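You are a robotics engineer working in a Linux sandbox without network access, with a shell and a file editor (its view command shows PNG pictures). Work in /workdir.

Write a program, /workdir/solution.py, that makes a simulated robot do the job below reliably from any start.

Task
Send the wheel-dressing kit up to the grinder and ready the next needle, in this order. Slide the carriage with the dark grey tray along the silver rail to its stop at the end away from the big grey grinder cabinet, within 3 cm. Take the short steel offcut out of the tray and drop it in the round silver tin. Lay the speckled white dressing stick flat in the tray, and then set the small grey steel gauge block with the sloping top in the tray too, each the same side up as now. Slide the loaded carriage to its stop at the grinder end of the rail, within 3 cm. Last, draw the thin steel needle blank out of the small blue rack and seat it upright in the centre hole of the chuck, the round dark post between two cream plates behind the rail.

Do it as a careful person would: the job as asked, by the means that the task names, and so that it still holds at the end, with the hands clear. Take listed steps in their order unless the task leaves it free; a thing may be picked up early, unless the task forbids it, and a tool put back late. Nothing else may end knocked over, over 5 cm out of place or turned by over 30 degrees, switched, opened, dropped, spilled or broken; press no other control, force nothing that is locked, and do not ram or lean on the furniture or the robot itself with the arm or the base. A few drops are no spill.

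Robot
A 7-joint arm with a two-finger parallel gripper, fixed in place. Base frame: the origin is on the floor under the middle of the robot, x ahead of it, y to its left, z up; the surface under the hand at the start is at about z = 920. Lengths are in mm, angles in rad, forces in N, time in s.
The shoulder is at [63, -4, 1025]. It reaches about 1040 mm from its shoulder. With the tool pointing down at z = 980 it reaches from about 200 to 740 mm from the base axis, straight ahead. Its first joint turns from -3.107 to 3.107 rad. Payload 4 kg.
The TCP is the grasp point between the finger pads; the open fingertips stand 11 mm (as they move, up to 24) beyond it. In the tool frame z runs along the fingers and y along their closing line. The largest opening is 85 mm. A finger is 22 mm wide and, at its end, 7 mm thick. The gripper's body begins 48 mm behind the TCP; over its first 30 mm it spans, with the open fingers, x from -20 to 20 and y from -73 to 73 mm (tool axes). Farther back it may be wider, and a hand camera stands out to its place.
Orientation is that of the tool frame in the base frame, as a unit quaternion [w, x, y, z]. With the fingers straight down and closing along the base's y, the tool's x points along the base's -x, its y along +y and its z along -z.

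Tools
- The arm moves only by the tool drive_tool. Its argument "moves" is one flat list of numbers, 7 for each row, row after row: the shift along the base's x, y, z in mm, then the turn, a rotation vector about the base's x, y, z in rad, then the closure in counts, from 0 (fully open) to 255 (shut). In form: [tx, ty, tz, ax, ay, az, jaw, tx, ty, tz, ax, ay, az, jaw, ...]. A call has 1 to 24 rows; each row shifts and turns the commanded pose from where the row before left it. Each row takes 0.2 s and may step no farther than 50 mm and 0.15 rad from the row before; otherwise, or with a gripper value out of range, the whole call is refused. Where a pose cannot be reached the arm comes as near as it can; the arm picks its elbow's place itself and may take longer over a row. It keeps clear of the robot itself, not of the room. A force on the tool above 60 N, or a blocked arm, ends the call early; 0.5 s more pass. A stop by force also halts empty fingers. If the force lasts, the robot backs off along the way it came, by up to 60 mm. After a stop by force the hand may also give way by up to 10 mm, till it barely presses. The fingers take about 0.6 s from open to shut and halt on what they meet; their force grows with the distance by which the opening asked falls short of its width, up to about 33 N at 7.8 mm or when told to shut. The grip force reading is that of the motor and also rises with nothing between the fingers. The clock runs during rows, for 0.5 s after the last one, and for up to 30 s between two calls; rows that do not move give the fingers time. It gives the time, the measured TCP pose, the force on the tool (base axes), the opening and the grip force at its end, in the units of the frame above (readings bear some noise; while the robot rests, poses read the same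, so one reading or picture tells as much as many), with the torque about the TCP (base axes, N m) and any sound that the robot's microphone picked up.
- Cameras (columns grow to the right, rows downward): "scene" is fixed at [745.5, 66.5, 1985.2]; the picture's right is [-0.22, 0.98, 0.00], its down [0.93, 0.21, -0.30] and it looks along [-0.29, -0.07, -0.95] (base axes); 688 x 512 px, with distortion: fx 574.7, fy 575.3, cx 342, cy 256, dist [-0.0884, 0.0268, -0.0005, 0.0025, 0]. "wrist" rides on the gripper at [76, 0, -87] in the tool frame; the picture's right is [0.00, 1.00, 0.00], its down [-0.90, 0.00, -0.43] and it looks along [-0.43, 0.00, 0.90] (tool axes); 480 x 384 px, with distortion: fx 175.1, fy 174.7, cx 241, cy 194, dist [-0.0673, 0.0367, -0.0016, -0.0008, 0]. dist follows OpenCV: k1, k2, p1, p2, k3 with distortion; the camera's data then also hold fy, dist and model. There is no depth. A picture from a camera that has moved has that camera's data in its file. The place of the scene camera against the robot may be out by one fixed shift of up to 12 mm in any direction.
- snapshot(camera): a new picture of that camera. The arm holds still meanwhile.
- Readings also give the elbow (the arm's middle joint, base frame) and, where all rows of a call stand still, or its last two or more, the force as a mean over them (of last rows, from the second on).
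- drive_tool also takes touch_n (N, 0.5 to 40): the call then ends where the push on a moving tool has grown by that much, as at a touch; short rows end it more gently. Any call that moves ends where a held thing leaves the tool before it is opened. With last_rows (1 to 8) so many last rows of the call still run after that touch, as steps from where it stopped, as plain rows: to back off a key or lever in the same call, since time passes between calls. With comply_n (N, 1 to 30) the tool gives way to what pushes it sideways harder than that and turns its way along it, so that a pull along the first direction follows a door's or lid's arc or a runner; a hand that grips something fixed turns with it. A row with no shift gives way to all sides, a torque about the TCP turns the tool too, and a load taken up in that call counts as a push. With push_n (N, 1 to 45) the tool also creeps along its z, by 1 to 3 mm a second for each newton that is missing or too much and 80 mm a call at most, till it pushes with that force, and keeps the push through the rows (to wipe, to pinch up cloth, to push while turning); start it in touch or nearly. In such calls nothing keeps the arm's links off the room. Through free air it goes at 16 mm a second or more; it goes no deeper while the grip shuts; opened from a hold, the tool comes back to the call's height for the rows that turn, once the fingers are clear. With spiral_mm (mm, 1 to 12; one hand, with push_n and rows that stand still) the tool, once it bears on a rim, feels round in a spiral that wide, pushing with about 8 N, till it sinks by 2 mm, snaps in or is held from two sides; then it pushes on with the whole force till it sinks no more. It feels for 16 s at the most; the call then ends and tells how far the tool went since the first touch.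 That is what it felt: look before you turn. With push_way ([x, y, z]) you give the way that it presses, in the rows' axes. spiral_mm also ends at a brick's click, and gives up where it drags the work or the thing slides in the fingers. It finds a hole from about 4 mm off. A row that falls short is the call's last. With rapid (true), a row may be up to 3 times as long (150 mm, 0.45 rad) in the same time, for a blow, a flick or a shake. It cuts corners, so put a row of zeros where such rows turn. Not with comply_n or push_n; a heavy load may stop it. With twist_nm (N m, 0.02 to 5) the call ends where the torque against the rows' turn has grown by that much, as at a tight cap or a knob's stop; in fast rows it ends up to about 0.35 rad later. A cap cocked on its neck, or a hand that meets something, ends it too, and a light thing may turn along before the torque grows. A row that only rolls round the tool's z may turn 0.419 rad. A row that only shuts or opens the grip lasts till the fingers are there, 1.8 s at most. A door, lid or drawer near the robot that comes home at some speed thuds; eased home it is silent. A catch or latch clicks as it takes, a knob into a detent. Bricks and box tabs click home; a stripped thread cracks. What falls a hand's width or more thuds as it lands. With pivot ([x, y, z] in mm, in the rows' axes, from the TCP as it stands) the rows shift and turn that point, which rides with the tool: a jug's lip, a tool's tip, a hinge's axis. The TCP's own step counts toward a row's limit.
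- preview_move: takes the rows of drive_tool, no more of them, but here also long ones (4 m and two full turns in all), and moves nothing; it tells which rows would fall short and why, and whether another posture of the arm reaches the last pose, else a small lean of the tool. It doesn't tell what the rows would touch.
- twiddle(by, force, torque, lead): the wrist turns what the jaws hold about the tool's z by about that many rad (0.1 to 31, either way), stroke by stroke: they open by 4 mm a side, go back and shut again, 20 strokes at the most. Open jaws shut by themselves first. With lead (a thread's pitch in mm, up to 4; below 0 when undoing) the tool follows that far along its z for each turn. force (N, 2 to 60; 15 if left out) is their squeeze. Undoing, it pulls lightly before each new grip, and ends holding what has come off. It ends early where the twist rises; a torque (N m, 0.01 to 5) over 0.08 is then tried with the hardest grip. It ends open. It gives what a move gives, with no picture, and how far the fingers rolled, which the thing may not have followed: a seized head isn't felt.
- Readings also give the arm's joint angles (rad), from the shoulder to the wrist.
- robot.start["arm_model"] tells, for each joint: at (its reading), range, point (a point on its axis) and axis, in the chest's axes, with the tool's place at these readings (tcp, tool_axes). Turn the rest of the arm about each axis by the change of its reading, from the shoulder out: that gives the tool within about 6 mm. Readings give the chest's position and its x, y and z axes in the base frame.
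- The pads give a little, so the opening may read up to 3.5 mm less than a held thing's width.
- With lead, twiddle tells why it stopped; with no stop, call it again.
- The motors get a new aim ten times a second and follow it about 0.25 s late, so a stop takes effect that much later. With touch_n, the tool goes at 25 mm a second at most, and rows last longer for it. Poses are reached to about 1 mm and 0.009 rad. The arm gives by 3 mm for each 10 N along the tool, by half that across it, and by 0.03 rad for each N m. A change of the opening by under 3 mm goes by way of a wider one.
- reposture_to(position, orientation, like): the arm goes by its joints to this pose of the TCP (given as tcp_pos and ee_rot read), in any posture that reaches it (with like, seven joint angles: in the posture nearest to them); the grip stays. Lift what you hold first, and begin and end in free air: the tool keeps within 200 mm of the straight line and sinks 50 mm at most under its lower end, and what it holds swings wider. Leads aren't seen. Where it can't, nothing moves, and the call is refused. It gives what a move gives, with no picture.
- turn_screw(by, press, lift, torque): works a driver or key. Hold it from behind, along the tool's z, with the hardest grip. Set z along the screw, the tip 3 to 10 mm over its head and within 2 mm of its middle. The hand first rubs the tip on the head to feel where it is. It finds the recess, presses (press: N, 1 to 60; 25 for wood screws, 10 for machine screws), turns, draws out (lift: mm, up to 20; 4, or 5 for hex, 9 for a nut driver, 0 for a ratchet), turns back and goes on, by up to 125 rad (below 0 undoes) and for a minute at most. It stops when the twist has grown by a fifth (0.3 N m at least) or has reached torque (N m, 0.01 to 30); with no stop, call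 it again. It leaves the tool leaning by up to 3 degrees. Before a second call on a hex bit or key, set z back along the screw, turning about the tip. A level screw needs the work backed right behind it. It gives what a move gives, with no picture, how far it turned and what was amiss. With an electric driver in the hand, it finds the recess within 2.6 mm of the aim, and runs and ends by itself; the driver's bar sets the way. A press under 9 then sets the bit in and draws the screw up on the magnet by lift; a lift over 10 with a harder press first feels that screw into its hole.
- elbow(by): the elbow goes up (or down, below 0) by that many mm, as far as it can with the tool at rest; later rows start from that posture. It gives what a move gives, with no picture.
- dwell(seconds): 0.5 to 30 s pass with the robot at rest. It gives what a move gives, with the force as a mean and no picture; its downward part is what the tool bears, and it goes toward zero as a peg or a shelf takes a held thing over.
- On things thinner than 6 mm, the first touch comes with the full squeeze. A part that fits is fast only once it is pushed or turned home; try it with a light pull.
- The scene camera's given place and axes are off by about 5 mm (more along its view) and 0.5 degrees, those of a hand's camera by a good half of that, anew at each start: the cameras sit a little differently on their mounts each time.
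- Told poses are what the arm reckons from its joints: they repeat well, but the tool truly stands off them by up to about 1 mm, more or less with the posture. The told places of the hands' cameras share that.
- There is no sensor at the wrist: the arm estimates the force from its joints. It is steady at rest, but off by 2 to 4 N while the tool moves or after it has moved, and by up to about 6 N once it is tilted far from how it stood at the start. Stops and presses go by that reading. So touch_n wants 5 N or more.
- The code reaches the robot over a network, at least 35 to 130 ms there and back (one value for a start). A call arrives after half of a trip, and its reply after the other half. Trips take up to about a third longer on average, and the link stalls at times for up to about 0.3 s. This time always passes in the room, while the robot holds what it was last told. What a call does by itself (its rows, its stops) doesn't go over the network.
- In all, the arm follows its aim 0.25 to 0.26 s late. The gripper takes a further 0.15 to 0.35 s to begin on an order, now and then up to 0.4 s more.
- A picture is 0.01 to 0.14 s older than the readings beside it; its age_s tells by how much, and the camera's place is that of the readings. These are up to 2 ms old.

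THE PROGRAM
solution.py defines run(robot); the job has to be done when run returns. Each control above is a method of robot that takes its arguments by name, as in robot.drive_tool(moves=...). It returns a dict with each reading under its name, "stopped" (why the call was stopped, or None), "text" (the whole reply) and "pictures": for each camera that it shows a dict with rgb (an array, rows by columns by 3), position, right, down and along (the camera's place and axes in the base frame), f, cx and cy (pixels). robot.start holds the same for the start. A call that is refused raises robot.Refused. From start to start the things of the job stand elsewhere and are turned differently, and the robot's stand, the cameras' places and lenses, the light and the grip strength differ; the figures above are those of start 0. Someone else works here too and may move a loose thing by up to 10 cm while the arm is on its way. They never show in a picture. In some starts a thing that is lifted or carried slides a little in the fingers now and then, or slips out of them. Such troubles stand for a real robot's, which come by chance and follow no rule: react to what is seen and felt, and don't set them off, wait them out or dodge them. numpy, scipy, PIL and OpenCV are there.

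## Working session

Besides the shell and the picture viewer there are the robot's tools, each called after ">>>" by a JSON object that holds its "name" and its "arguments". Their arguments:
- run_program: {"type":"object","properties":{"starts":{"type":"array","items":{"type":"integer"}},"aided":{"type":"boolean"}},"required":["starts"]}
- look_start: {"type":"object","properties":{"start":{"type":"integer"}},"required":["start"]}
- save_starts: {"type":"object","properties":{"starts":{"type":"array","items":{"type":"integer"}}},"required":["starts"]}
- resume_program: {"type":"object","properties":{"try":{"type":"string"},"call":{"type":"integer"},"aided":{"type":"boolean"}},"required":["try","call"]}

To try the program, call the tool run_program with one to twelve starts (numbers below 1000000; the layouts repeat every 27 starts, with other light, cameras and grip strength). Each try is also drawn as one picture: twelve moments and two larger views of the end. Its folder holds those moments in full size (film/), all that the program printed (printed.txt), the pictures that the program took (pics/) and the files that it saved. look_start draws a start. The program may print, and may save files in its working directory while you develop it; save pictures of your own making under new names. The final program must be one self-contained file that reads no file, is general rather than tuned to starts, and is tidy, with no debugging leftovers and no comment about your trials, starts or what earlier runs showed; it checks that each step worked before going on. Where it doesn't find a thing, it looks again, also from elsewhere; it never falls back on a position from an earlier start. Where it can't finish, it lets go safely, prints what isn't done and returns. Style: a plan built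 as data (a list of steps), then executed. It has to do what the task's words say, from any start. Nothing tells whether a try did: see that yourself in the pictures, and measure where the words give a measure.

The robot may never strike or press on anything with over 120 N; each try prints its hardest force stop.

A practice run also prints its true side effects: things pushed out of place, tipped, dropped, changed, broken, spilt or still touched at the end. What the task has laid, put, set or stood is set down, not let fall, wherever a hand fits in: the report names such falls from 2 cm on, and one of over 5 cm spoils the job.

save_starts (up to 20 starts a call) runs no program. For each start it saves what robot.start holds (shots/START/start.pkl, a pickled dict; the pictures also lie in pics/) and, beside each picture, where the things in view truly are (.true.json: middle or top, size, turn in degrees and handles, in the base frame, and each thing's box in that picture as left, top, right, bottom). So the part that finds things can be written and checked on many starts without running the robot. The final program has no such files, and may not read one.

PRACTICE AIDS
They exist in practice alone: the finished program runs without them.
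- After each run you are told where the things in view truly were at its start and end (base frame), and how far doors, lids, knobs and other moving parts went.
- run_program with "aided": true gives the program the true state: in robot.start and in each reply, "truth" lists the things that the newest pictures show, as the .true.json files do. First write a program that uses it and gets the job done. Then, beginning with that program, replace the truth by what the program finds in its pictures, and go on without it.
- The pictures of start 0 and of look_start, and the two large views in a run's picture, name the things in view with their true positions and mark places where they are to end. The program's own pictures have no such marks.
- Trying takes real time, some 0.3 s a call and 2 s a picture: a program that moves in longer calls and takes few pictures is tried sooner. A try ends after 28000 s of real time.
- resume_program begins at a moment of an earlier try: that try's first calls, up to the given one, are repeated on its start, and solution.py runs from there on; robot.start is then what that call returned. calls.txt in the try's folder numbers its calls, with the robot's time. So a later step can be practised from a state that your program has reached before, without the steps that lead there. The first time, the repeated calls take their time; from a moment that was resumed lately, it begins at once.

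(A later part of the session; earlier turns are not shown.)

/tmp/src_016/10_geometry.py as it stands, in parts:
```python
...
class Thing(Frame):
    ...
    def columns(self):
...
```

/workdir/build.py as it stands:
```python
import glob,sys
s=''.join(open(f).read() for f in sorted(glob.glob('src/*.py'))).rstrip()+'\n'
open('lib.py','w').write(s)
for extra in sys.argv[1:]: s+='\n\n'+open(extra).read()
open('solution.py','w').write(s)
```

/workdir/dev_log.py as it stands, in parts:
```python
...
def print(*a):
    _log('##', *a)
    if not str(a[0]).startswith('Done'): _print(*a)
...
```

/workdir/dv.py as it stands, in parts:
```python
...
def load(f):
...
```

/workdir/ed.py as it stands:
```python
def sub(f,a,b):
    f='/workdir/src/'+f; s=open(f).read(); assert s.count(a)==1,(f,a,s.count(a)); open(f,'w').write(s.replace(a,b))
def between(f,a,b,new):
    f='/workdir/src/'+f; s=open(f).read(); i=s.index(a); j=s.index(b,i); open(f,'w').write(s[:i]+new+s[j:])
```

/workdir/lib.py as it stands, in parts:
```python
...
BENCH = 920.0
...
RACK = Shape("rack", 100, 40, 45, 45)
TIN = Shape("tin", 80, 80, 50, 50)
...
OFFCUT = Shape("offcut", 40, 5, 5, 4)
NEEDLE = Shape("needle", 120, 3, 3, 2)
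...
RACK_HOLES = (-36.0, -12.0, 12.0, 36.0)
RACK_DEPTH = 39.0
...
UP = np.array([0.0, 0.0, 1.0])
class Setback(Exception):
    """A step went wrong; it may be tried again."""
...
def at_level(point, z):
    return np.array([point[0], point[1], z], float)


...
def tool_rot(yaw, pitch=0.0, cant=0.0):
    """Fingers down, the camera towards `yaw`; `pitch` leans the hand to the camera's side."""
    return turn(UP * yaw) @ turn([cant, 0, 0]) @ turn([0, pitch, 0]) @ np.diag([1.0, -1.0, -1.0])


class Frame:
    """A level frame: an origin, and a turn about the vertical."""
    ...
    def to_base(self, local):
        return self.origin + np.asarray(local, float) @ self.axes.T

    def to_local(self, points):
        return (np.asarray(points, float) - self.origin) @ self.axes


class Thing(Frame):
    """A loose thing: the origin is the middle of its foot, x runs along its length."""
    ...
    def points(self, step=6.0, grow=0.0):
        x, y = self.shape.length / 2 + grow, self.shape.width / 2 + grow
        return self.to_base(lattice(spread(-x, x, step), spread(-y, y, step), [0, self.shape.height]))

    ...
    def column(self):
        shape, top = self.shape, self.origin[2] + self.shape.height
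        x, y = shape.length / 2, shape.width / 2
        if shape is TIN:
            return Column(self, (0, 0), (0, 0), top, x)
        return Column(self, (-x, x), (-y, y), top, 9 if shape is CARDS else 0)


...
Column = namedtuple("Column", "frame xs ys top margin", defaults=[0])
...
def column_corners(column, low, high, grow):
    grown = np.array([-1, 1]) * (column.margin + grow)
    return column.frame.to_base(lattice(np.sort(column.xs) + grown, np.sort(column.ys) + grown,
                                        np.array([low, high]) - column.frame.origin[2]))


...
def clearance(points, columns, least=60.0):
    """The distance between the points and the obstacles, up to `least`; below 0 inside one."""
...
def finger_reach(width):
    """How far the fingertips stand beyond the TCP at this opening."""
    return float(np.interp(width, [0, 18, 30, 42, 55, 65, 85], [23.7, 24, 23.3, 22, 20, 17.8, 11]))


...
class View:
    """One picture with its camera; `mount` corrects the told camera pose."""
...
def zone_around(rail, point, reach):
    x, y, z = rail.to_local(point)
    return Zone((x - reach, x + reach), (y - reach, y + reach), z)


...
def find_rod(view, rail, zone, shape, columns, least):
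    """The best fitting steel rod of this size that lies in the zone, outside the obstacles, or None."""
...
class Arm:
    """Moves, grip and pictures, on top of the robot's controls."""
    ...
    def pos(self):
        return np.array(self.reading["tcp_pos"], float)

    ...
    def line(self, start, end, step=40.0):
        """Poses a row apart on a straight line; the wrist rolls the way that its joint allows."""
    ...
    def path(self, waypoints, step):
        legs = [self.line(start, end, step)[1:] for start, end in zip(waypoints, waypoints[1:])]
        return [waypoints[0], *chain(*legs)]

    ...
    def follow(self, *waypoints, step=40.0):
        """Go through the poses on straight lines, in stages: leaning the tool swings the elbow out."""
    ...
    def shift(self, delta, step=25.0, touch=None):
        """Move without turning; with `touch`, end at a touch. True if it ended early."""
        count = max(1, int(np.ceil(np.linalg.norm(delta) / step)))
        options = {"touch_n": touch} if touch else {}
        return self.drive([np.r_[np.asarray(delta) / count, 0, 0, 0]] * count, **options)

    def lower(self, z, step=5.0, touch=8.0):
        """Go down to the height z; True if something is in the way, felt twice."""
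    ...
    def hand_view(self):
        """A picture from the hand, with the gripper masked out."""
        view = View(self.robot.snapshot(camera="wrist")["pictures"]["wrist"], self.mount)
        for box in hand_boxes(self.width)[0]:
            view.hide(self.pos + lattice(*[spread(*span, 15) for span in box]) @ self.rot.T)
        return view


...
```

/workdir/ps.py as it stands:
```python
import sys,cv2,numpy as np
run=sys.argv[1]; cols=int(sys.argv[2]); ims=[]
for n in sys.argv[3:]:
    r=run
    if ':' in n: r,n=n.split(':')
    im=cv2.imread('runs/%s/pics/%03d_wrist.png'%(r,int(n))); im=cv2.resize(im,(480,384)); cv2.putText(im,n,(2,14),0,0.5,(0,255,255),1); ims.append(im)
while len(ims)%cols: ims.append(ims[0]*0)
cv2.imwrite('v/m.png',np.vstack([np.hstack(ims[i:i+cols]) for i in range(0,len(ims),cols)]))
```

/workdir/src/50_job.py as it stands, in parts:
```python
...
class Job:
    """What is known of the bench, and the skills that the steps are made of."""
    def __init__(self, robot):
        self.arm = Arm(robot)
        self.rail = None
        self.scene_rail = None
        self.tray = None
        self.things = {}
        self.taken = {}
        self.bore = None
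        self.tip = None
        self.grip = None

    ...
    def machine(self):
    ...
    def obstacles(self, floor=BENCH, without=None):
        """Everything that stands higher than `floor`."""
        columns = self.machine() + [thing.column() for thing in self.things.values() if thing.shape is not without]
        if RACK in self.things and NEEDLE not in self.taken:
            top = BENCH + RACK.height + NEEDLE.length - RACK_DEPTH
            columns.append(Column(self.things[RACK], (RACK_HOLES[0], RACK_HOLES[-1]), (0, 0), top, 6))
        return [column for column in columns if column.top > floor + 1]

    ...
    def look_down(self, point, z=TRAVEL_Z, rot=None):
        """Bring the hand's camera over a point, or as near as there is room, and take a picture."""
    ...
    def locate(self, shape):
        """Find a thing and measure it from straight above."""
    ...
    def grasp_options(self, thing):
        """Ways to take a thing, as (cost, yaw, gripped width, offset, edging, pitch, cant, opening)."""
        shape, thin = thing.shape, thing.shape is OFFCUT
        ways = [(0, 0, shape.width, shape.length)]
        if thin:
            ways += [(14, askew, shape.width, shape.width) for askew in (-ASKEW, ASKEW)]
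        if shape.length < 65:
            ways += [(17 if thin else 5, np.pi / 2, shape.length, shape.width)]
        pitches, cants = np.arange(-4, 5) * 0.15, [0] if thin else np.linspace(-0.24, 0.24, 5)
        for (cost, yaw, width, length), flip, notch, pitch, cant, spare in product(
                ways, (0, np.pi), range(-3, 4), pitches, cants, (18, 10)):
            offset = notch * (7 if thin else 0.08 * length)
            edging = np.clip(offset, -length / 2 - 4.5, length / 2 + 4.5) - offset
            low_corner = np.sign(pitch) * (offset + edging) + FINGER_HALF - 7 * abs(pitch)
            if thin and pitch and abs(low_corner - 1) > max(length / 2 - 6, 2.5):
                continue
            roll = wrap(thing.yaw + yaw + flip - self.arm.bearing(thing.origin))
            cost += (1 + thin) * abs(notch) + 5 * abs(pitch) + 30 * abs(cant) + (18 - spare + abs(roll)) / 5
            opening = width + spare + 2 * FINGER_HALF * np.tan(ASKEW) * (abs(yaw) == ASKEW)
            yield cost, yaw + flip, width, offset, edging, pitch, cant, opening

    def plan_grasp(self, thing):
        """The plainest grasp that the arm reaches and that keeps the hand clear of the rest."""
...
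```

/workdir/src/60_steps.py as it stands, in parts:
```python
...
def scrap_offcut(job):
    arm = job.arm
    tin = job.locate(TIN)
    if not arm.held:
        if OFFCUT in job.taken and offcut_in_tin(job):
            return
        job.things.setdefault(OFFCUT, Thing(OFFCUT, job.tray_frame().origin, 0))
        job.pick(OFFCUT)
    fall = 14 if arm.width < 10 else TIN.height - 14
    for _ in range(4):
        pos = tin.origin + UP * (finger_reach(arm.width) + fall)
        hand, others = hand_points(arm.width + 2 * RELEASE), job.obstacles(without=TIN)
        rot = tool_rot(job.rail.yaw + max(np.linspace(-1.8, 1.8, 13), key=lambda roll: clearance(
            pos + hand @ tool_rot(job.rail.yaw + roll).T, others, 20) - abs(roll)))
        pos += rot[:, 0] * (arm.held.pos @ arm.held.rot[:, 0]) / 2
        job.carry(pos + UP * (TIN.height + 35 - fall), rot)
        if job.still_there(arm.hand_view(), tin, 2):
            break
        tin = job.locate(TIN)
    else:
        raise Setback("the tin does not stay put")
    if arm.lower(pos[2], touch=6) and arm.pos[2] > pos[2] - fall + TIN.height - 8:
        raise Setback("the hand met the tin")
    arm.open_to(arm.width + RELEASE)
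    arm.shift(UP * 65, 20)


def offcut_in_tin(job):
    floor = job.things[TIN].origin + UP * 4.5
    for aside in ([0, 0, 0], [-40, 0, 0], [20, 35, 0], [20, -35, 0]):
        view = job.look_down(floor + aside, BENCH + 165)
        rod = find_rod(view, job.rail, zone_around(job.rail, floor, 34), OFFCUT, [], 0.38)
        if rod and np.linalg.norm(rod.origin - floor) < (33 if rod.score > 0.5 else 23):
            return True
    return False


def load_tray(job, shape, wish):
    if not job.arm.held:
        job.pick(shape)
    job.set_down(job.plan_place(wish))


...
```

View /workdir/v/m.png

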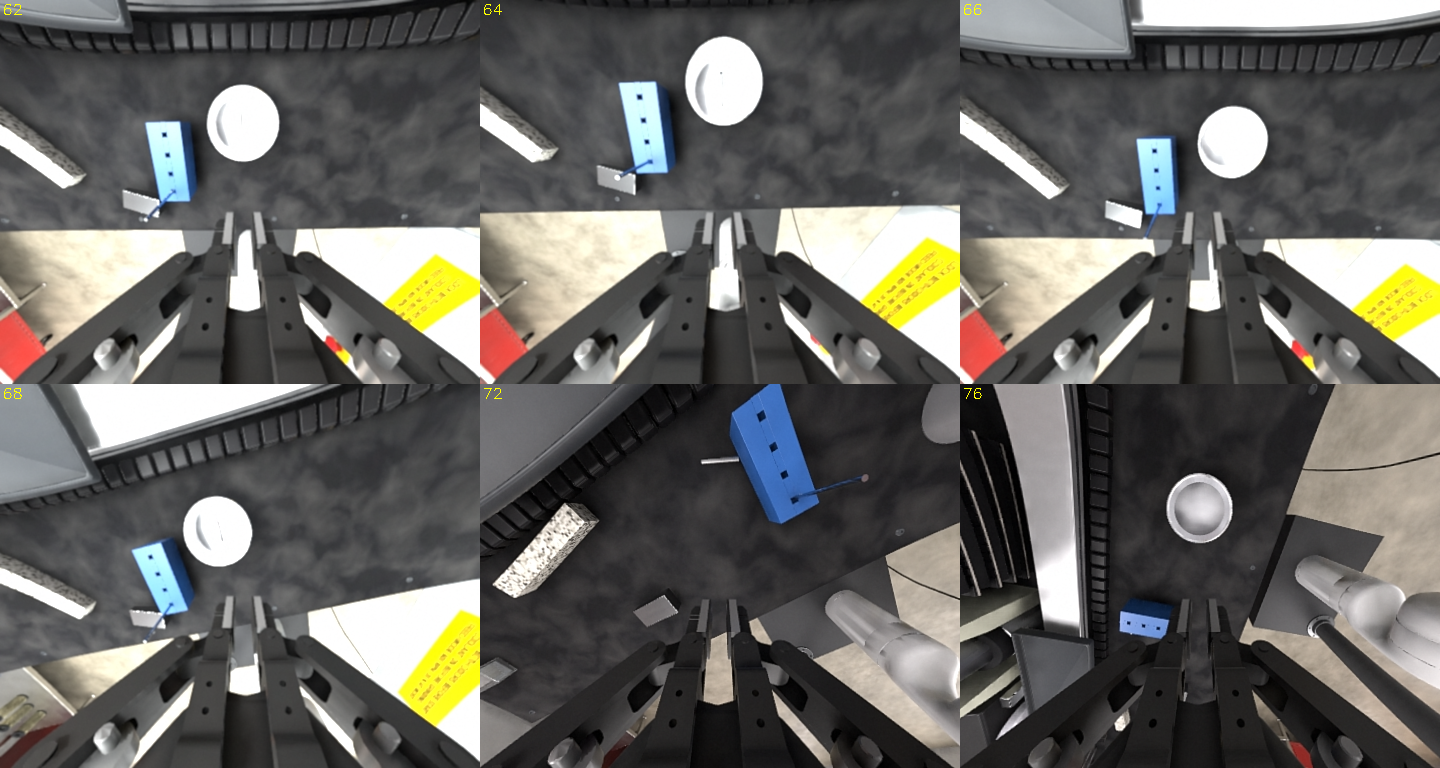

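```bash
cd /workdir && cat > dev_glare.py <<'E'
def run(robot):
    import pickle
    arm = Arm.__new__(Arm); st = pickle.load(open('/workdir/shots/7/start.pkl','rb')) if 0 else None
    arm.robot = robot; arm.reading = robot.drive_tool(moves=[0,0,0,0,0,0,220]); arm.jaw = 220; arm.held=None; arm.mount=None; arm.lost_at=None
    arm.shoulder=np.array([63.,-4,1025]); arm.upper, arm.fore, arm.hand = UPPER
    arm.eye=np.array([76.,0,-87])
    tin=np.array([395.,33,924])
    for (x,y,z,yaw,p) in [(0,0,165,0,-.06),(-70,0,165,0,-.06),(60,-20,165,0,-.06),(0,-70,165,0,-.06),(0,0,165,1.4,0),(0,0,165,1.4,0.3),(0,0,100,1.4,0),(0,0,65,1.4,0),(-40,0,65,1.4,0),(40,0,65,1.4,0),(0,-40,65,1.4,0),(0,0,25,1.4,0),(0,0,165,1.4,0)]:
        rot=tool_rot(yaw,p); pos=at_level(tin+[x,y,0]-rot@arm.eye,BENCH+z)
        try: arm.follow((pos,rot))
        except Setback as e: print(e)
        arm.hand_view()
E
python3 - <<'E'
import pickle
from lib import *
class R: pass
r=R(); r.start=pickle.load(open('shots/7/start.pkl','rb')); a=Arm(r); print(a.shoulder,a.upper,a.fore,a.hand)
open('dev_glare.py','a').write('UPPER=(%f,%f,%f)\n'%(a.upper,a.fore,a.hand))
E
python3 build.py dev_glare.py
```

```text
[  60.2    0.  1024.9] 420.81047990752324 314.40722001887934 309.5
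```

>>> {"name": "resume_program", "arguments": {"try": "025_start1006", "call": 48}}

```text
start 1006: the program ran to its end; ended at 134 s after 27 calls; force stops 0; side effects: none; picture: runs/026_start1006/film.png
truly, at the start (base frame, mm): shuttle carriage middle [533.0, -100.0, 978.0], slid to 250.0 (shut 0.0, open 600.0); steel offcut middle [530.0, -120.0, 986.0], turned 0.0 degrees; scrap tin middle [395.0, 33.0, 945.0], turned -84.0 degrees; white dressing stick middle [379.0, 335.0, 932.0], turned 39.0 degrees; shuttle tray top [531.0, -100.0, 984.0], turned -90.0 degrees; angle gauge block middle [283.0, 193.0, 932.0], turned 167.0 degrees; needle blank middle [316.0, 124.0, 986.0], turned -90.0 degrees; index chuck bore top [635.0, 167.0, 1000.0], turned -90.0 degrees; blue needle rack middle [350.0, 126.0, 942.0], turned 0.0 degrees; needle pallet middle [660.0, -21.0, 1176.0], turned -91.0 degrees; needle pallet middle [661.0, -22.0, 1196.0], turned -90.0 degrees; needle pallet middle [661.0, -23.0, 1155.0], turned -90.0 degrees; needle pallet middle [660.0, -22.0, 1135.0], turned -90.0 degrees; needle pallet middle [661.0, -21.0, 1114.0], turned -91.0 degrees; needle pallet middle [660.0, -23.0, 1094.0], turned -90.0 degrees; needle pallet middle [661.0, -22.0, 1073.0], turned -90.0 degrees
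truly, at the end (base frame, mm): shuttle carriage middle [533.0, 250.0, 978.0], slid to 600.0 (shut 0.0, open 600.0); steel offcut middle [397.0, 36.0, 927.0], turned -91.0 degrees; scrap tin middle [395.0, 33.0, 945.0], turned -84.0 degrees; white dressing stick middle [379.0, 335.0, 932.0], turned 39.0 degrees; shuttle tray top [531.0, 250.0, 984.0], turned -90.0 degrees; angle gauge block middle [283.0, 193.0, 932.0], turned 167.0 degrees; needle blank middle [316.0, 124.0, 986.0], turned -90.0 degrees; index chuck bore top [635.0, 167.0, 1000.0], turned -90.0 degrees; blue needle rack middle [350.0, 126.0, 942.0], turned 0.0 degrees; needle pallet middle [660.0, -23.0, 1094.0], turned -90.0 degrees; needle pallet middle [661.0, -22.0, 1073.0], turned -90.0 degrees; needle pallet middle [660.0, -21.0, 1053.0], turned -91.0 degrees; needle pallet middle [661.0, -21.0, 1114.0], turned -91.0 degrees; needle pallet middle [660.0, -22.0, 1135.0], turned -90.0 degrees; needle pallet middle [661.0, -23.0, 1033.0], turned -90.0 degrees; needle pallet middle [661.0, -23.0, 1155.0], turned -90.0 degrees
truly, parts that move: shuttle carriage slides from 0 (shut) to 600 (open) mm: 250 at the start, 250 to 600 on the way, 600 at the end; index chuck turns from 0 (shut) to 240 (open) degrees: 0 at the start, 0 to 0 on the way, 0 at the end; white index wheel turns from 0 (shut) to 240 (open) degrees: 0 at the start, 0 to 0 on the way, 0 at the end
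```

```bash
cd /workdir && n=$(ls runs/026_start1006/pics/*wrist.png | sed 's/.*\/\([0-9]*\)_.*/\1/' | tail -13 | head -12); echo $n; python3 ps.py 026_start1006 4 $n
```

```text
066 068 071 073 075 077 080 082 084 086 088 090
```

View /workdir/v/m.png

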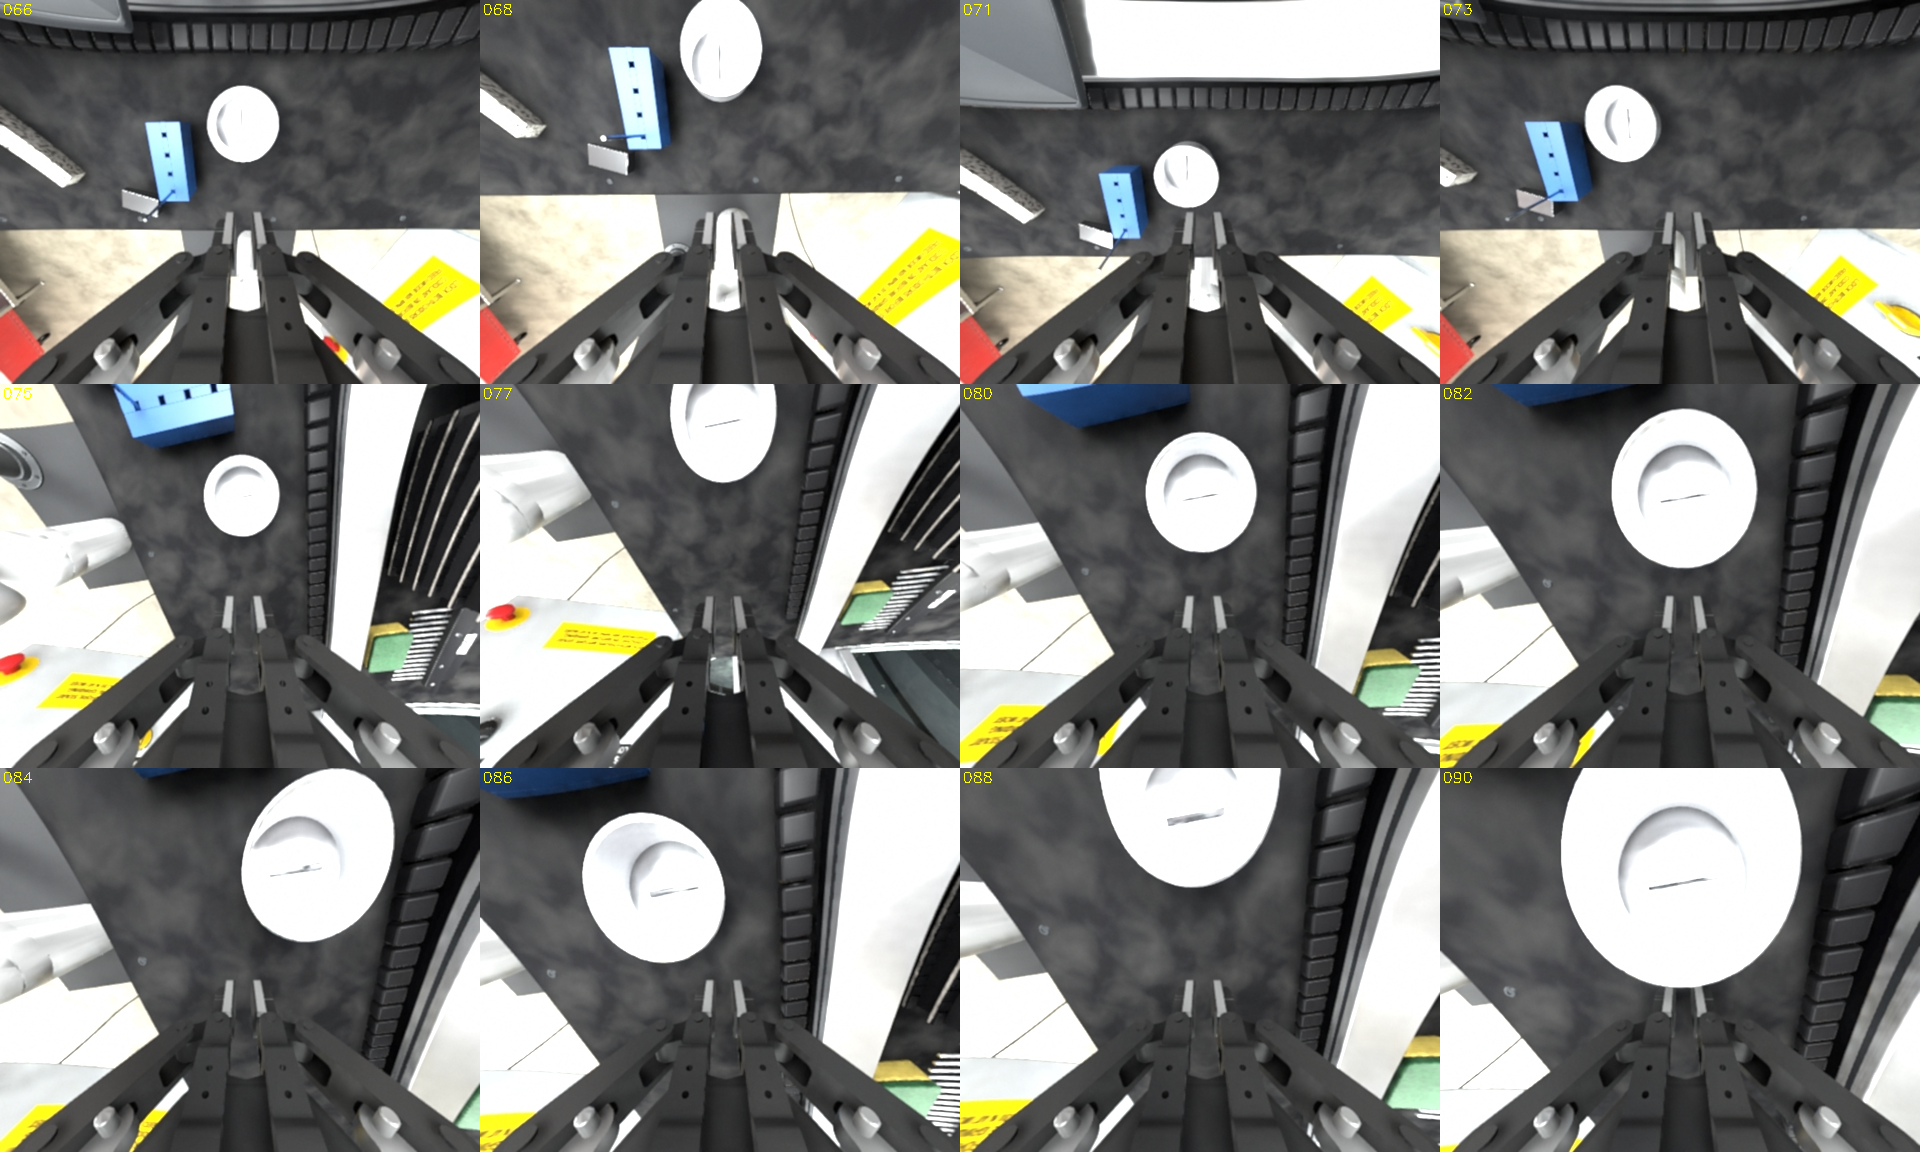

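```bash
cd /workdir && cat > t19.py <<'E'
import json,glob
from dv import *
import lib
def pv(f):
    p=json.load(open(f[:-3]+'json')); p['rgb']=cv2.imread(f)[...,::-1]; return View(p)
rail=Frame([535,167,0],0); floor=np.array([395,33,924.5])
for f in ['runs/025_start1006/pics/%03d_wrist.png'%n for n in (35,62,64,66,68)]+sorted(glob.glob('runs/026_start1006/pics/*wrist.png'))[-13:]:
    v=pv(f); out=[]
    for k in range(2):
        if k: v.grey=255-v.grey+20
        r=find_rod(v,rail,zone_around(rail,floor,34),OFFCUT,[],-1)
        out+=[round(float(r.score),2),(r.origin-floor)[:2].round(),round(np.degrees(r.yaw))] if r else [None]
    print(f[5:],*out)
E
python3 t19.py
```

```text
025_start1006/pics/035_wrist.png 0.36 [-14.  25.] 28 0.36 [-20.  24.] 56
025_start1006/pics/062_wrist.png 0.47 [-11.  29.] 18 0.48 [-10.  29.] 14
025_start1006/pics/064_wrist.png 0.41 [-7. 29.] 10 0.47 [-9. 29.] 11
025_start1006/pics/066_wrist.png 0.38 [-21.  22.] 46 0.47 [-25.  21.] 61
025_start1006/pics/068_wrist.png 0.43 [-7. 28.] 14 0.49 [-8. 28.] 15
026_start1006/pics/066_wrist.png 0.4 [ 5. 29.] -11 0.43 [-13.  28.] 19
026_start1006/pics/068_wrist.png 0.38 [-0. 30.] -4 0.66 [-0.  1.] -1
026_start1006/pics/071_wrist.png 0.45 [-7. 29.] 14 0.76 [3. 1.] 2
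026_start1006/pics/073_wrist.png 0.48 [13. 25.] -25 0.63 [2. 1.] 0
026_start1006/pics/075_wrist.png 0.43 [-10.  27.] 19 0.34 [-24.  22.] 65
026_start1006/pics/077_wrist.png 0.38 [0. 0.] -1 0.75 [ 0. -1.] -1
026_start1006/pics/080_wrist.png 0.47 [-16.  24.] 31 0.67 [ 1. -1.] -2
026_start1006/pics/082_wrist.png 0.48 [15. 25.] -26 0.79 [ 1. -1.] -1
026_start1006/pics/084_wrist.png 0.46 [17. 23.] -33 0.8 [1. 0.] -2
026_start1006/pics/086_wrist.png 0.51 [-13.  24.] 32 0.73 [ 3. -1.] -2
026_start1006/pics/088_wrist.png 0.61 [ 0. -1.] 0 0.88 [ 1. -1.] -1
026_start1006/pics/090_wrist.png 0.5 [-18.  21.] 39 0.75 [-1. -3.] 1
026_start1006/pics/093_wrist.png 0.44 [-9. 27.] 18 0.32 [-24.  32.] 39
```

```bash
cd /workdir && cat > t20.py <<'E'
import json,glob
from dv import *
import lib
res=[]
for f in sorted(glob.glob('runs/0*/v*.pkl')):
    d=pickle.load(open(f,'rb'))
    if d['cam']!='wrist' or 'scrap tin' not in d['T'] or d['rail'] is None or 'steel offcut' not in d['T'] or d.get('held'): continue
    tin=np.array(d['T']['scrap tin']['centre']); p=np.array(d['pic']['position'])
    if np.linalg.norm((p-tin)[:2])>60 or p[2]>1215: continue
    o=np.array(d['T']['steel offcut']['centre']); pos=np.linalg.norm((o-tin)[:2])<36 and o[2]<940
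    d=load(f); v=d['view']; floor=at_level(tin,924.5); out=[]
    g=v.grey.copy()
    for k in range(2):
        if k: v.grey=np.float32(100*(g+8)/(283-g))-8
        for reach in (18,34):
            r=find_rod(v,d['rail'],zone_around(d['rail'],floor,reach),OFFCUT,[],-1)
            out+=[round(float(r.score),2),round(np.linalg.norm((r.origin-floor)))]
    res.append((int(pos),f[5:],round(np.linalg.norm((o-tin)[:2])) if pos else '',*out))
for r in sorted(res,key=lambda r:(r[0],r[-2])): print(*r)
E
python3 t20.py > o1.txt; grep -c ^0 o1.txt; grep -c ^1 o1.txt; grep ^0 o1.txt | tail -8; grep ^1 o1.txt | head -12; grep ^0 o1.txt | awk '{print $3}' | sort -n | tail -3;  grep ^0 o1.txt | awk '{print $7}' | sort -n | tail -3; grep ^1 o1.txt | awk '$3>12'
```

```text
256
41
0 020_start43/v053.pkl  0.04 25 0.43 30 0.1 14 0.51 30
0 021_start43/v052.pkl  0.04 24 0.42 29 0.08 17 0.51 30
0 017_start34/v090.pkl  0.01 28 0.38 31 0.12 4 0.52 31
0 020_start48/v140.pkl  0.03 22 0.41 33 0.09 18 0.52 42
0 021_start50/v099.pkl  0.03 25 0.44 30 0.08 18 0.52 31
0 021_start50/v048.pkl  0.02 25 0.34 32 0.06 13 0.53 31
0 022_start43/v056.pkl  0.03 23 0.48 30 0.04 16 0.53 29
0 017_start34/v128.pkl  0.03 23 0.38 32 0.11 3 0.55 31
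1 013_start7/v044.pkl 4 0.69 2 0.69 2 0.38 10 0.33 3
1 013_start8/v106.pkl 1 0.07 12 0.28 30 0.11 11 0.36 35
1 015_start7/v045.pkl 5 0.67 1 0.67 1 0.35 5 0.36 9
1 016_start22/v046.pkl 7 0.58 7 0.58 8 0.5 8 0.5 8
1 013_start8/v044.pkl 1 0.61 3 0.61 3 0.51 4 0.51 4
1 015_start14/v109.pkl 4 0.61 4 0.61 5 0.53 4 0.53 4
1 015_start10/v050.pkl 4 0.56 4 0.56 4 0.54 6 0.54 7
1 015_start16/v062.pkl 8 0.58 8 0.58 8 0.54 8 0.54 8
1 013_start6/v045.pkl 6 0.46 8 0.46 8 0.55 6 0.56 6
1 012_start5/v048.pkl 4 0.75 2 0.75 2 0.57 2 0.57 2
1 021_start52/v079.pkl 2 0.71 5 0.71 5 0.57 4 0.57 4
1 015_start12/v045.pkl 8 0.59 8 0.59 8 0.6 7 0.59 8
0.05
0.05
0.06
0.34
0.37
0.4
```

```bash
cd /workdir && sed -i 's/zone_around(rail,floor,34)/zone_around(rail,floor,18)/' t19.py && python3 t19.py;  grep ^0 o1.txt | awk '{print $5}' | sort -n | tail -5; grep ^0 o1.txt | awk '{print $7}' | sort -n | tail -12 | xargs
```

```text
025_start1006/pics/035_wrist.png 0.03 [-18.  17.] 9 0.09 [-17.  17.] 8
025_start1006/pics/062_wrist.png 0.05 [-20.  20.] 60 0.1 [0. 1.] 0
025_start1006/pics/064_wrist.png 0.06 [17. 14.] -80 0.14 [16. 15.] -86
025_start1006/pics/066_wrist.png 0.05 [20. 19.] 43 0.06 [-16.   0.] -39
025_start1006/pics/068_wrist.png 0.04 [-14.   1.] 0 0.4 [-5.  2.] 0
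026_start1006/pics/066_wrist.png 0.06 [20. 17.] -65 0.17 [9. 1.] 0
026_start1006/pics/068_wrist.png 0.15 [-2.  1.] -2 0.66 [-0.  1.] 0
026_start1006/pics/071_wrist.png 0.28 [3. 0.] -2 0.76 [3. 1.] 1
026_start1006/pics/073_wrist.png 0.17 [3. 1.] -3 0.63 [2. 1.] -1
026_start1006/pics/075_wrist.png 0.05 [-20.  19.] 64 0.09 [12.  0.] 0
026_start1006/pics/077_wrist.png 0.38 [ 0. -1.] -1 0.75 [ 0. -1.] -1
026_start1006/pics/080_wrist.png 0.32 [ 1. -1.] 0 0.67 [ 0. -1.] 0
026_start1006/pics/082_wrist.png 0.45 [ 0. -1.] 0 0.79 [ 1. -2.] -4
026_start1006/pics/084_wrist.png 0.34 [1. 0.] -2 0.8 [1. 0.] -1
026_start1006/pics/086_wrist.png 0.31 [ 5. -1.] -2 0.74 [ 3. -1.] -2
026_start1006/pics/088_wrist.png 0.61 [ 0. -1.] 0 0.88 [ 1. -1.] -2
026_start1006/pics/090_wrist.png 0.51 [-2. -3.] -1 0.75 [-1. -1.] 1
026_start1006/pics/093_wrist.png 0.04 [-14.  20.] 60 0.08 [ 9. -0.] 0
0.46
0.46
0.46
0.46
0.48
0.25 0.26 0.26 0.27 0.27 0.27 0.28 0.29 0.3 0.34 0.37 0.4
```

```bash
cd /workdir && python3 - <<'E'
from ed import *
between('src/60_steps.py','def offcut_in_tin(job):','def load_tray(','''def offcut_in_tin(job):
    """Whether the offcut shows in the tin or, where glare hides it, was felt in the fingers until let go there."""
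    floor = job.things[TIN].origin + UP * 4.5
    for height, aside in product((165, 90), ([0, 0, 0], [-40, 0, 0], [20, 35, 0], [20, -35, 0])):
        view = job.look_down(floor + aside, BENCH + height)
        for reach in (14, 34):
            rod = find_rod(view, job.rail, zone_around(job.rail, floor, reach), OFFCUT, [], 0)
            if rod and rod.score > np.interp(np.linalg.norm(rod.origin - floor), [18, 24, 33, 35], [0.16, 0.53, 0.53, 1]):
                return True
    return job.let_go is not None and np.linalg.norm((job.locate(TIN).origin - job.let_go)[:2]) < 20


''')
sub('src/60_steps.py','''        raise Setback("the hand met the tin")
''','''        raise Setback("the hand met the tin")
    job.let_go = arm.pos
''')
sub('src/50_job.py','''        self.taken = {}
''','''        self.taken = {}
        self.let_go = None
''')
E
cat ed.py; grep -n "def offcut_in_tin" -A16 src/60_steps.py; python3 - <<'E'
import json,glob
seen={}
for s in range(27):
    f=glob.glob('shots/%d/pics/*scene.true.json'%s)[0]; t=json.load(open(f)); t=t if isinstance(t,list) else t.get('things',t)
    d={x['name']:x for x in t}
    try:
        b=d['index chuck bore']; bb=b.get('top',b.get('centre')); r=d['blue needle rack']['centre']; n=d['scrap tin']['centre']
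        print(s,r[0]-bb[0]+100,r[1]-bb[1],'tin',n[0]-bb[0]+100,n[1]-bb[1])
    except KeyError as e: print(s,e)
E
```

```text
def sub(f,a,b):
    f='/workdir/src/'+f; s=open(f).read(); assert s.count(a)==1,(f,a,s.count(a)); open(f,'w').write(s.replace(a,b))
def between(f,a,b,new):
    f='/workdir/src/'+f; s=open(f).read(); i=s.index(a); j=s.index(b,i); open(f,'w').write(s[:i]+new+s[j:])
126:def offcut_in_tin(job):
127-    floor = job.things[TIN].origin + UP * 4.5
128-    for aside in ([0, 0, 0], [-40, 0, 0], [20, 35, 0], [20, -35, 0]):
129-        view = job.look_down(floor + aside, BENCH + 165)
130-        rod = find_rod(view, job.rail, zone_around(job.rail, floor, 34), OFFCUT, [], 0.38)
131-        if rod and np.linalg.norm(rod.origin - floor) < (33 if rod.score > 0.5 else 23):
132-            return True
133-    return False
134-
135-
136-def load_tray(job, shape, wish):
137-    if not job.arm.held:
138-        job.pick(shape)
139-    job.set_down(job.plan_place(wish))
140-
141-
142-def lies_in_tray(job, shape, _wish=None):
0 -185.0 -109.0 tin -276.0 -381.0
1 -152.0 -67.0 tin -211.0 -195.0
2 -185.0 -103.0 tin -134.0 -304.0
3 -185.0 -106.0 tin -265.0 -411.0
4 -185.0 -113.0 tin -159.0 -207.0
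5 -145.0 -67.0 tin -185.0 -256.0
6 -185.0 -6.0 tin -234.0 -120.0
7 'blue needle rack'
8 -141.0 -67.0 tin -272.0 -89.0
9 'blue needle rack'
10 -185.0 -8.0 tin -270.0 -137.0
11 -217.0 -67.0 tin -172.0 -375.0
12 -185.0 -22.0 tin -235.0 -183.0
13 'blue needle rack'
14 -185.0 -168.0 tin -171.0 -319.0
15 -185.0 -112.0 tin -134.0 -419.0
16 -185.0 -104.0 tin -243.0 -313.0
17 -145.0 -67.0 tin -107.0 -300.0
18 -185.0 -144.0 tin -187.0 -482.0
19 'blue needle rack'
20 -131.0 -67.0 tin -98.0 -178.0
21 -185.0 -97.0 tin -116.0 -467.0
22 -185.0 -147.0 tin -165.0 -475.0
23 -185.0 -29.0 tin -97.0 -151.0
24 -185.0 -107.0 tin -133.0 -346.0
25 'blue needle rack'
26 -185.0 -109.0 tin -225.0 -401.0Traceback (most recent call last):
  File "<stdin>", line 2, in <module>
  File "/workdir/ed.py", line 4, in between
    f='/workdir/src/'+f; s=open(f).read(); i=s.index(a); j=s.index(b,i); open(f,'w').write(s[:i]+new+s[j:])
                           ~~~~^^^
FileNotFoundError: [Errno 2] No such file or directory: '/workdir/src/src/60_steps.py'
```

```bash
cd /workdir && python3 - <<'E'
from ed import *
between('60_steps.py','def offcut_in_tin(job):','def load_tray(','''def offcut_in_tin(job):
    """Whether the offcut shows in the tin or, where glare hides it, was felt in the fingers until let go there."""
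    floor = job.things[TIN].origin + UP * 4.5
    for height, aside in product((165, 90), ([0, 0, 0], [-40, 0, 0], [20, 35, 0], [20, -35, 0])):
        view = job.look_down(floor + aside, BENCH + height)
        for reach, radius, least in ((14, 19, 0.16), (34, 33, 0.53)):
            rod = find_rod(view, job.rail, zone_around(job.rail, floor, reach), OFFCUT, [], least)
            if rod and np.linalg.norm(rod.origin - floor) < radius:
                return True
    return job.let_go is not None and np.linalg.norm((job.locate(TIN).origin - job.let_go)[:2]) < 20


''')
sub('60_steps.py','''        raise Setback("the hand met the tin")
''','''        raise Setback("the hand met the tin")
    job.let_go = arm.pos
''')
sub('50_job.py','''        self.taken = {}
''','''        self.taken = {}
        self.let_go = None
''')
E
python3 build.py; cat > t21.py <<'E'
import sys,time
from dv import *
class R: pass
r=R(); r.start=pickle.load(open('shots/5/start.pkl','rb'))
rng=np.random.default_rng(1); bad=[]; n=0; t0=time.time()
def mk(rx,ry):
    j=Job(r); j.rail=Frame([585,167,0],0); j.tray=83; j.things={RACK:Thing(RACK,j.rail.to_base([rx,ry,BENCH]),0)}; return j
def cases(N):
    n=0
    while n<N:
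        rx,ry=[(-145,-67),(-131,-67),(-185,-8),(-185,-107)][n%4]
        j=mk(rx,ry); t=Thing(OFFCUT,j.rail.to_base([rng.uniform(-150,-58),rng.uniform(ry-70,100),BENCH]),rng.uniform(0,np.pi))
        if clearance(t.points(2),[j.machine()[0],j.things[RACK].column()])<0: continue
        n+=1; yield j,t,n%4
if __name__=='__main__':
    ims=[np.full((700,420,3),255,np.uint8) for _ in range(4)]; nb=0
    for j,t,k in cases(400):
        px=lambda p:tuple(int(a) for a in ((j.rail.to_local(p)[:2]+[200,200])*2.2))
        for c in (j.machine()[0],j.things[RACK].column(),j.machine()[-1]): cv2.polylines(ims[k],[cv2.convexHull(np.int32([px(p) for p in column_corners(c,0,1,0)]))],True,(200,0,0))
        try: g=j.plan_grasp(t); col=(0,180,0)
        except Setback: col=(0,0,255); nb+=1
        cv2.line(ims[k],px(t.to_base([-20,0,0])),px(t.to_base([20,0,0])),col,1+(col[2]>0))
    cv2.imwrite('v/m.png',np.hstack(ims)); print(nb,time.time()-t0)
E
python3 t21.py
```

```text
46 221.97787880897522
```

View /workdir/v/m.png

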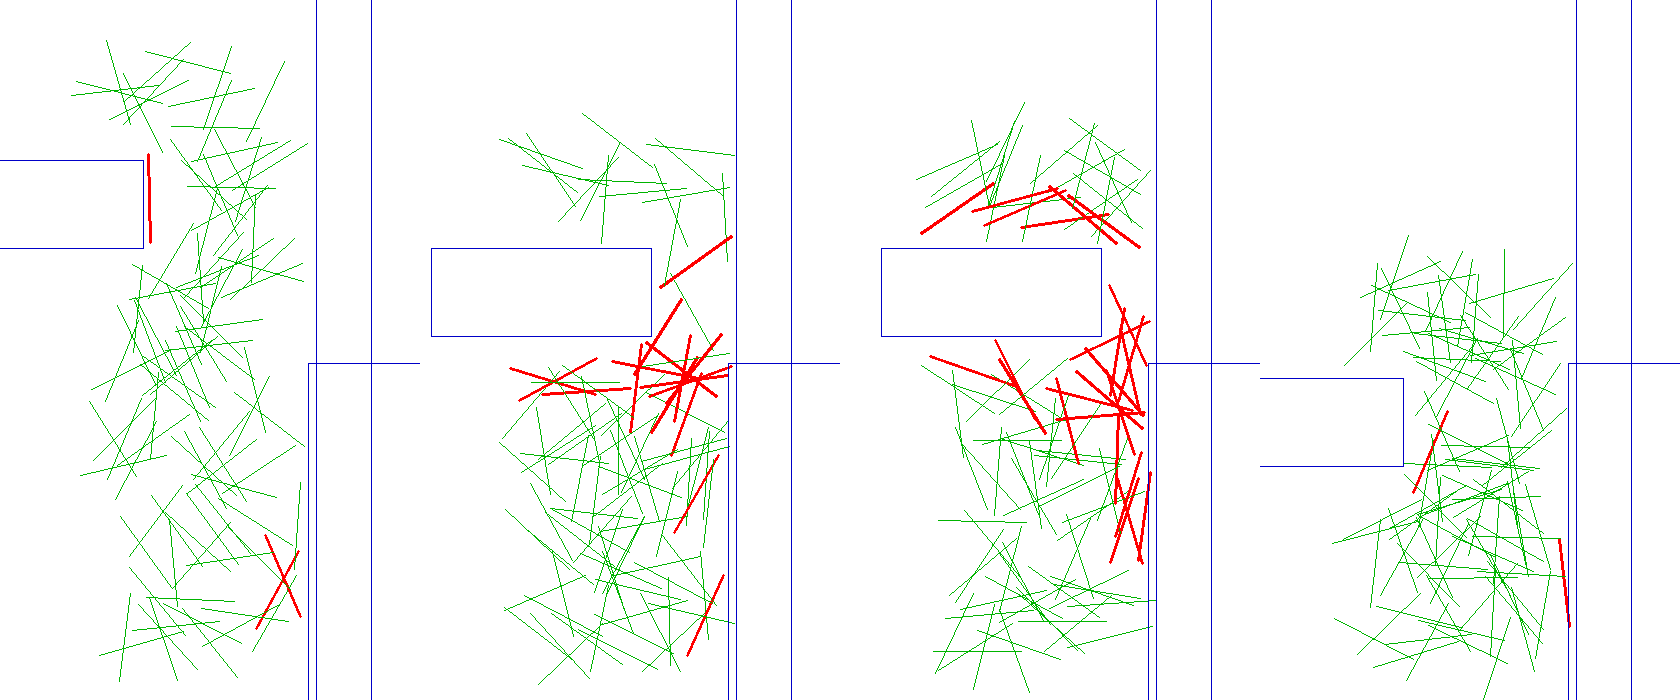

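```bash
cd /workdir && sed -n 38,60p runs/025_start1004/calls.txt; cat > dev_drag.py <<'E'
np.set_printoptions(precision=1, suppress=True)
def run(robot):
    arm = Arm.__new__(Arm)
    arm.robot = robot; arm.reading = robot.drive_tool(moves=[0,0,0,0,0,0,255]); arm.jaw = 255; arm.held=None; arm.mount=None; arm.lost_at=None
    arm.shoulder=np.array([60.,0,1025]); arm.upper, arm.fore, arm.hand = 420.8,314.4,309.5
    def truth():
        for cam in ('wrist','scene'):
            for t in robot.snapshot(camera=cam)['truth']:
                if t['name']=='steel offcut': return np.array(t['centre'],float),t['yaw']+90
        return None,None
    p=np.array([475.,140,923]); 
    for yaw,pitch,off,d,f in ((0.3,0,[6,12,0],[-30,40,0],6),(0,0,[0,0,0],[-30,0,0],6),(0,0,[0,0,0],[0,30,0],6),(0,-0.3,[0,0,0],[25,0,0],6),(0,0,[0,0,0],[0,-30,0],12)):
        rot=tool_rot(yaw,pitch); pos=p+off+UP*2.5-rot@[np.sign(pitch)*9,0,finger_reach(0)]
        arm.follow((at_level(pos,1080),rot),(pos+UP*30,rot)); arm.lower(pos[2]+6); arm.lower(pos[2]-6,1,f); z=arm.pos[2]-pos[2]; F=arm.reading['ft_force']
        arm.shift(d,4); F2=arm.reading['ft_force']
        arm.shift(UP*130); arm.shift([-70,0,0]); q,y=truth(); print('dz',round(z,1),F,F2,'asked',d,'moved',q-p,'yaw',y); p=q
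E
python3 build.py dev_drag.py
```

```text
38 104.4 s drive_tool
39 110.4 s drive_tool
40 112.0 s drive_tool
41 114.4 s drive_tool
42 114.4 s snapshot
43 118.8 s drive_tool
44 118.8 s snapshot
45 119.9 s drive_tool
46 120.0 s snapshot
47 121.2 s drive_tool
48 121.3 s snapshot
49 122.8 s drive_tool
50 122.8 s snapshot
51 126.3 s drive_tool
52 127.4 s drive_tool
53 127.5 s snapshot
54 134.1 s drive_tool
55 135.3 s drive_tool
56 135.4 s snapshot
57 143.0 s drive_tool
58 145.6 s drive_tool
59 145.6 s snapshot
60 149.7 s drive_tool
```

>>> {"name": "resume_program", "arguments": {"try": "025_start1004", "call": 50, "aided": true}}

```text
start 1004: the program ran to its end; ended at 192 s after 41 calls; force stops 0; side effects: none; picture: runs/027_start1004/film.png
truly, at the start (base frame, mm): shuttle carriage middle [583.0, -100.0, 978.0], slid to 250.0 (shut 0.0, open 600.0); steel offcut middle [580.0, -120.0, 986.0], turned 0.0 degrees; scrap tin middle [400.0, -89.0, 945.0], turned -78.0 degrees; white dressing stick middle [496.0, 375.0, 932.0], turned 99.0 degrees; shuttle tray top [581.0, -100.0, 984.0], turned -90.0 degrees; angle gauge block middle [363.0, 308.0, 932.0], turned -178.0 degrees; needle blank middle [406.0, 98.0, 986.0], turned -90.0 degrees; index chuck bore top [685.0, 167.0, 1000.0], turned -90.0 degrees; speed switch middle [165.0, -373.0, 1100.0], turned to 0.0 degrees (shut 0.0, open 90.0); mode switch middle [165.0, -373.0, 1000.0], turned to 0.0 degrees (shut 0.0, open 90.0); blue needle rack middle [440.0, 100.0, 942.0], turned 0.0 degrees; needle pallet middle [710.0, -21.0, 1176.0], turned -91.0 degrees; needle pallet middle [711.0, -22.0, 1196.0], turned -90.0 degrees; needle pallet middle [711.0, -23.0, 1155.0], turned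 -90.0 degrees; needle pallet middle [710.0, -22.0, 1135.0], turned -90.0 degrees; needle pallet middle [711.0, -21.0, 1114.0], turned -91.0 degrees
truly, at the end (base frame, mm): shuttle carriage middle [583.0, 250.0, 978.0], slid to 600.0 (shut 0.0, open 600.0); steel offcut middle [479.0, 137.0, 922.0], turned 150.0 degrees; scrap tin middle [400.0, -89.0, 945.0], turned -78.0 degrees; white dressing stick middle [496.0, 375.0, 932.0], turned 99.0 degrees; shuttle tray top [581.0, 250.0, 984.0], turned -90.0 degrees; angle gauge block middle [363.0, 308.0, 932.0], turned -178.0 degrees; needle blank middle [404.0, 78.0, 986.0], turned -95.0 degrees; index chuck bore top [685.0, 167.0, 1000.0], turned -90.0 degrees; blue needle rack middle [437.0, 78.0, 942.0], turned -5.0 degrees; index chuck middle [685.0, 167.0, 1006.0], turned to 0.0 degrees (shut 0.0, open 240.0); needle pallet middle [710.0, -21.0, 1053.0], turned -91.0 degrees; needle pallet middle [711.0, -22.0, 1073.0], turned -90.0 degrees; needle pallet middle [710.0, -23.0, 1094.0], turned -90.0 degrees; needle pallet middle [711.0, -21.0, 1114.0], turned -91.0 degrees; needle pallet middle [711.0, -23.0, 1033.0], turned -90.0 degrees; needle pallet middle [710.0, -22.0, 1012.0], turned -90.0 degrees
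truly, parts that move: shuttle carriage slides from 0 (shut) to 600 (open) mm: 250 at the start, 250 to 600 on the way, 600 at the end; speed switch turns from 0 (shut) to 90 (open) degrees: 0 at the start, 0 to 0 on the way, 0 at the end; mode switch turns from 0 (shut) to 90 (open) degrees: 0 at the start, 0 to 0 on the way, 0 at the end; index chuck turns from 0 (shut) to 240 (open) degrees: 0 at the start, 0 to 0 on the way, 0 at the end; white index wheel turns from 0 (shut) to 240 (open) degrees: 0 at the start, 0 to 0 on the way, 0 at the end
dz -0.5 [-0.8, 0.6, 1.0] [-0.8, 1.2, -2.3] asked [-30, 40, 0] moved [ 0.  0. -1.] yaw 244.0
dz 0.6 [-2.2, 1.0, 0.5] [0.9, 1.0, -2.2] asked [-30, 0, 0] moved [-1.  0.  0.] yaw 244.0
dz 0.6 [-1.0, 1.0, -0.1] [-0.1, -0.6, 0.4] asked [0, 30, 0] moved [0. 0. 0.] yaw 244.0
dz 0.9 [-0.7, 1.3, 0.2] [-1.3, 0.9, -1.2] asked [25, 0, 0] moved [ 3. -1.  0.] yaw 244.0
dz 0.4 [-1.3, -2.1, 11.8] [-0.2, 4.9, 10.3] asked [0, -30, 0] moved [ 2. -2.  0.] yaw 240.0
```

```bash
cd /workdir && python3 - <<'E'
from ed import *
sub('50_job.py','''            top = BENCH + RACK.height + NEEDLE.length - RACK_DEPTH
            columns.append(Column(self.things[RACK], (RACK_HOLES[0], RACK_HOLES[-1]), (0, 0), top, 6))
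''','''            rack, top = self.things[RACK], BENCH + RACK.height + NEEDLE.length - RACK_DEPTH
            holes = [x for x in RACK_HOLES if np.linalg.norm(rack.to_base([x, 0, RACK.height]) - self.mouth) < 6]
            columns.append(Column(rack, (min(holes or RACK_HOLES), max(holes or RACK_HOLES)), (0, 0), top, 6))
''')
sub('50_job.py','''        self.bore = None
''','''        self.mouth = np.full(3, np.inf)
        self.bore = None
''')
E
python3 build.py; cat > t22.py <<'E'
from t21 import *
import os
if not os.path.exists('bad.pkl'):
    bad=[]
    for i,(j,t,k) in enumerate(cases(400)):
        try: j.plan_grasp(t)
        except Setback: bad.append(i)
    pickle.dump(bad,open('bad.pkl','wb'))
bad=pickle.load(open('bad.pkl','rb'))
ims=[np.full((700,420,3),255,np.uint8) for _ in range(4)]; nb=0; tm=0
for i,(j,t,k) in enumerate(cases(400)):
    if i not in bad: continue
    j.mouth=j.things[RACK].to_base([-36,0,45])
    px=lambda p:tuple(int(a) for a in ((j.rail.to_local(p)[:2]+[200,200])*2.2))
    for c in (j.machine()[0],j.things[RACK].column(),j.machine()[-1]): cv2.polylines(ims[k],[cv2.convexHull(np.int32([px(p) for p in column_corners(c,0,1,0)]))],True,(200,0,0))
    t0=time.time()
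    try: g=j.plan_grasp(t); col=(0,180,0)
    except Setback: col=(0,0,255); nb+=1
    tm=max(tm,time.time()-t0)
    cv2.line(ims[k],px(t.to_base([-20,0,0])),px(t.to_base([20,0,0])),col,1+(col[2]>0))
cv2.imwrite('v/m.png',np.hstack(ims)); print(len(bad),nb,tm)
E
python3 t22.py; sed -i 's/\[0\] if thin else np.linspace(-0.24, 0.24, 5)/np.linspace(-0.1, 0.1, 3) if thin else np.linspace(-0.24, 0.24, 5)/' src/50_job.py; python3 build.py; python3 t22.py
```

```text
46 4 1.5429410934448242
46 15 4.79979944229126
```

```bash
cd /workdir && sed -i 's/^    n=0$/    n=0; rng=np.random.default_rng(1)/' t21.py; cp src/50_job.py /tmp/j.py; sed -i 's/np.linspace(-0.1, 0.1, 3) if thin/[0] if thin/' src/50_job.py; python3 build.py; python3 t22.py; cp /tmp/j.py src/50_job.py; python3 build.py; python3 t22.py
```

```text
46 19 1.7258124351501465
46 15 5.02595853805542
```

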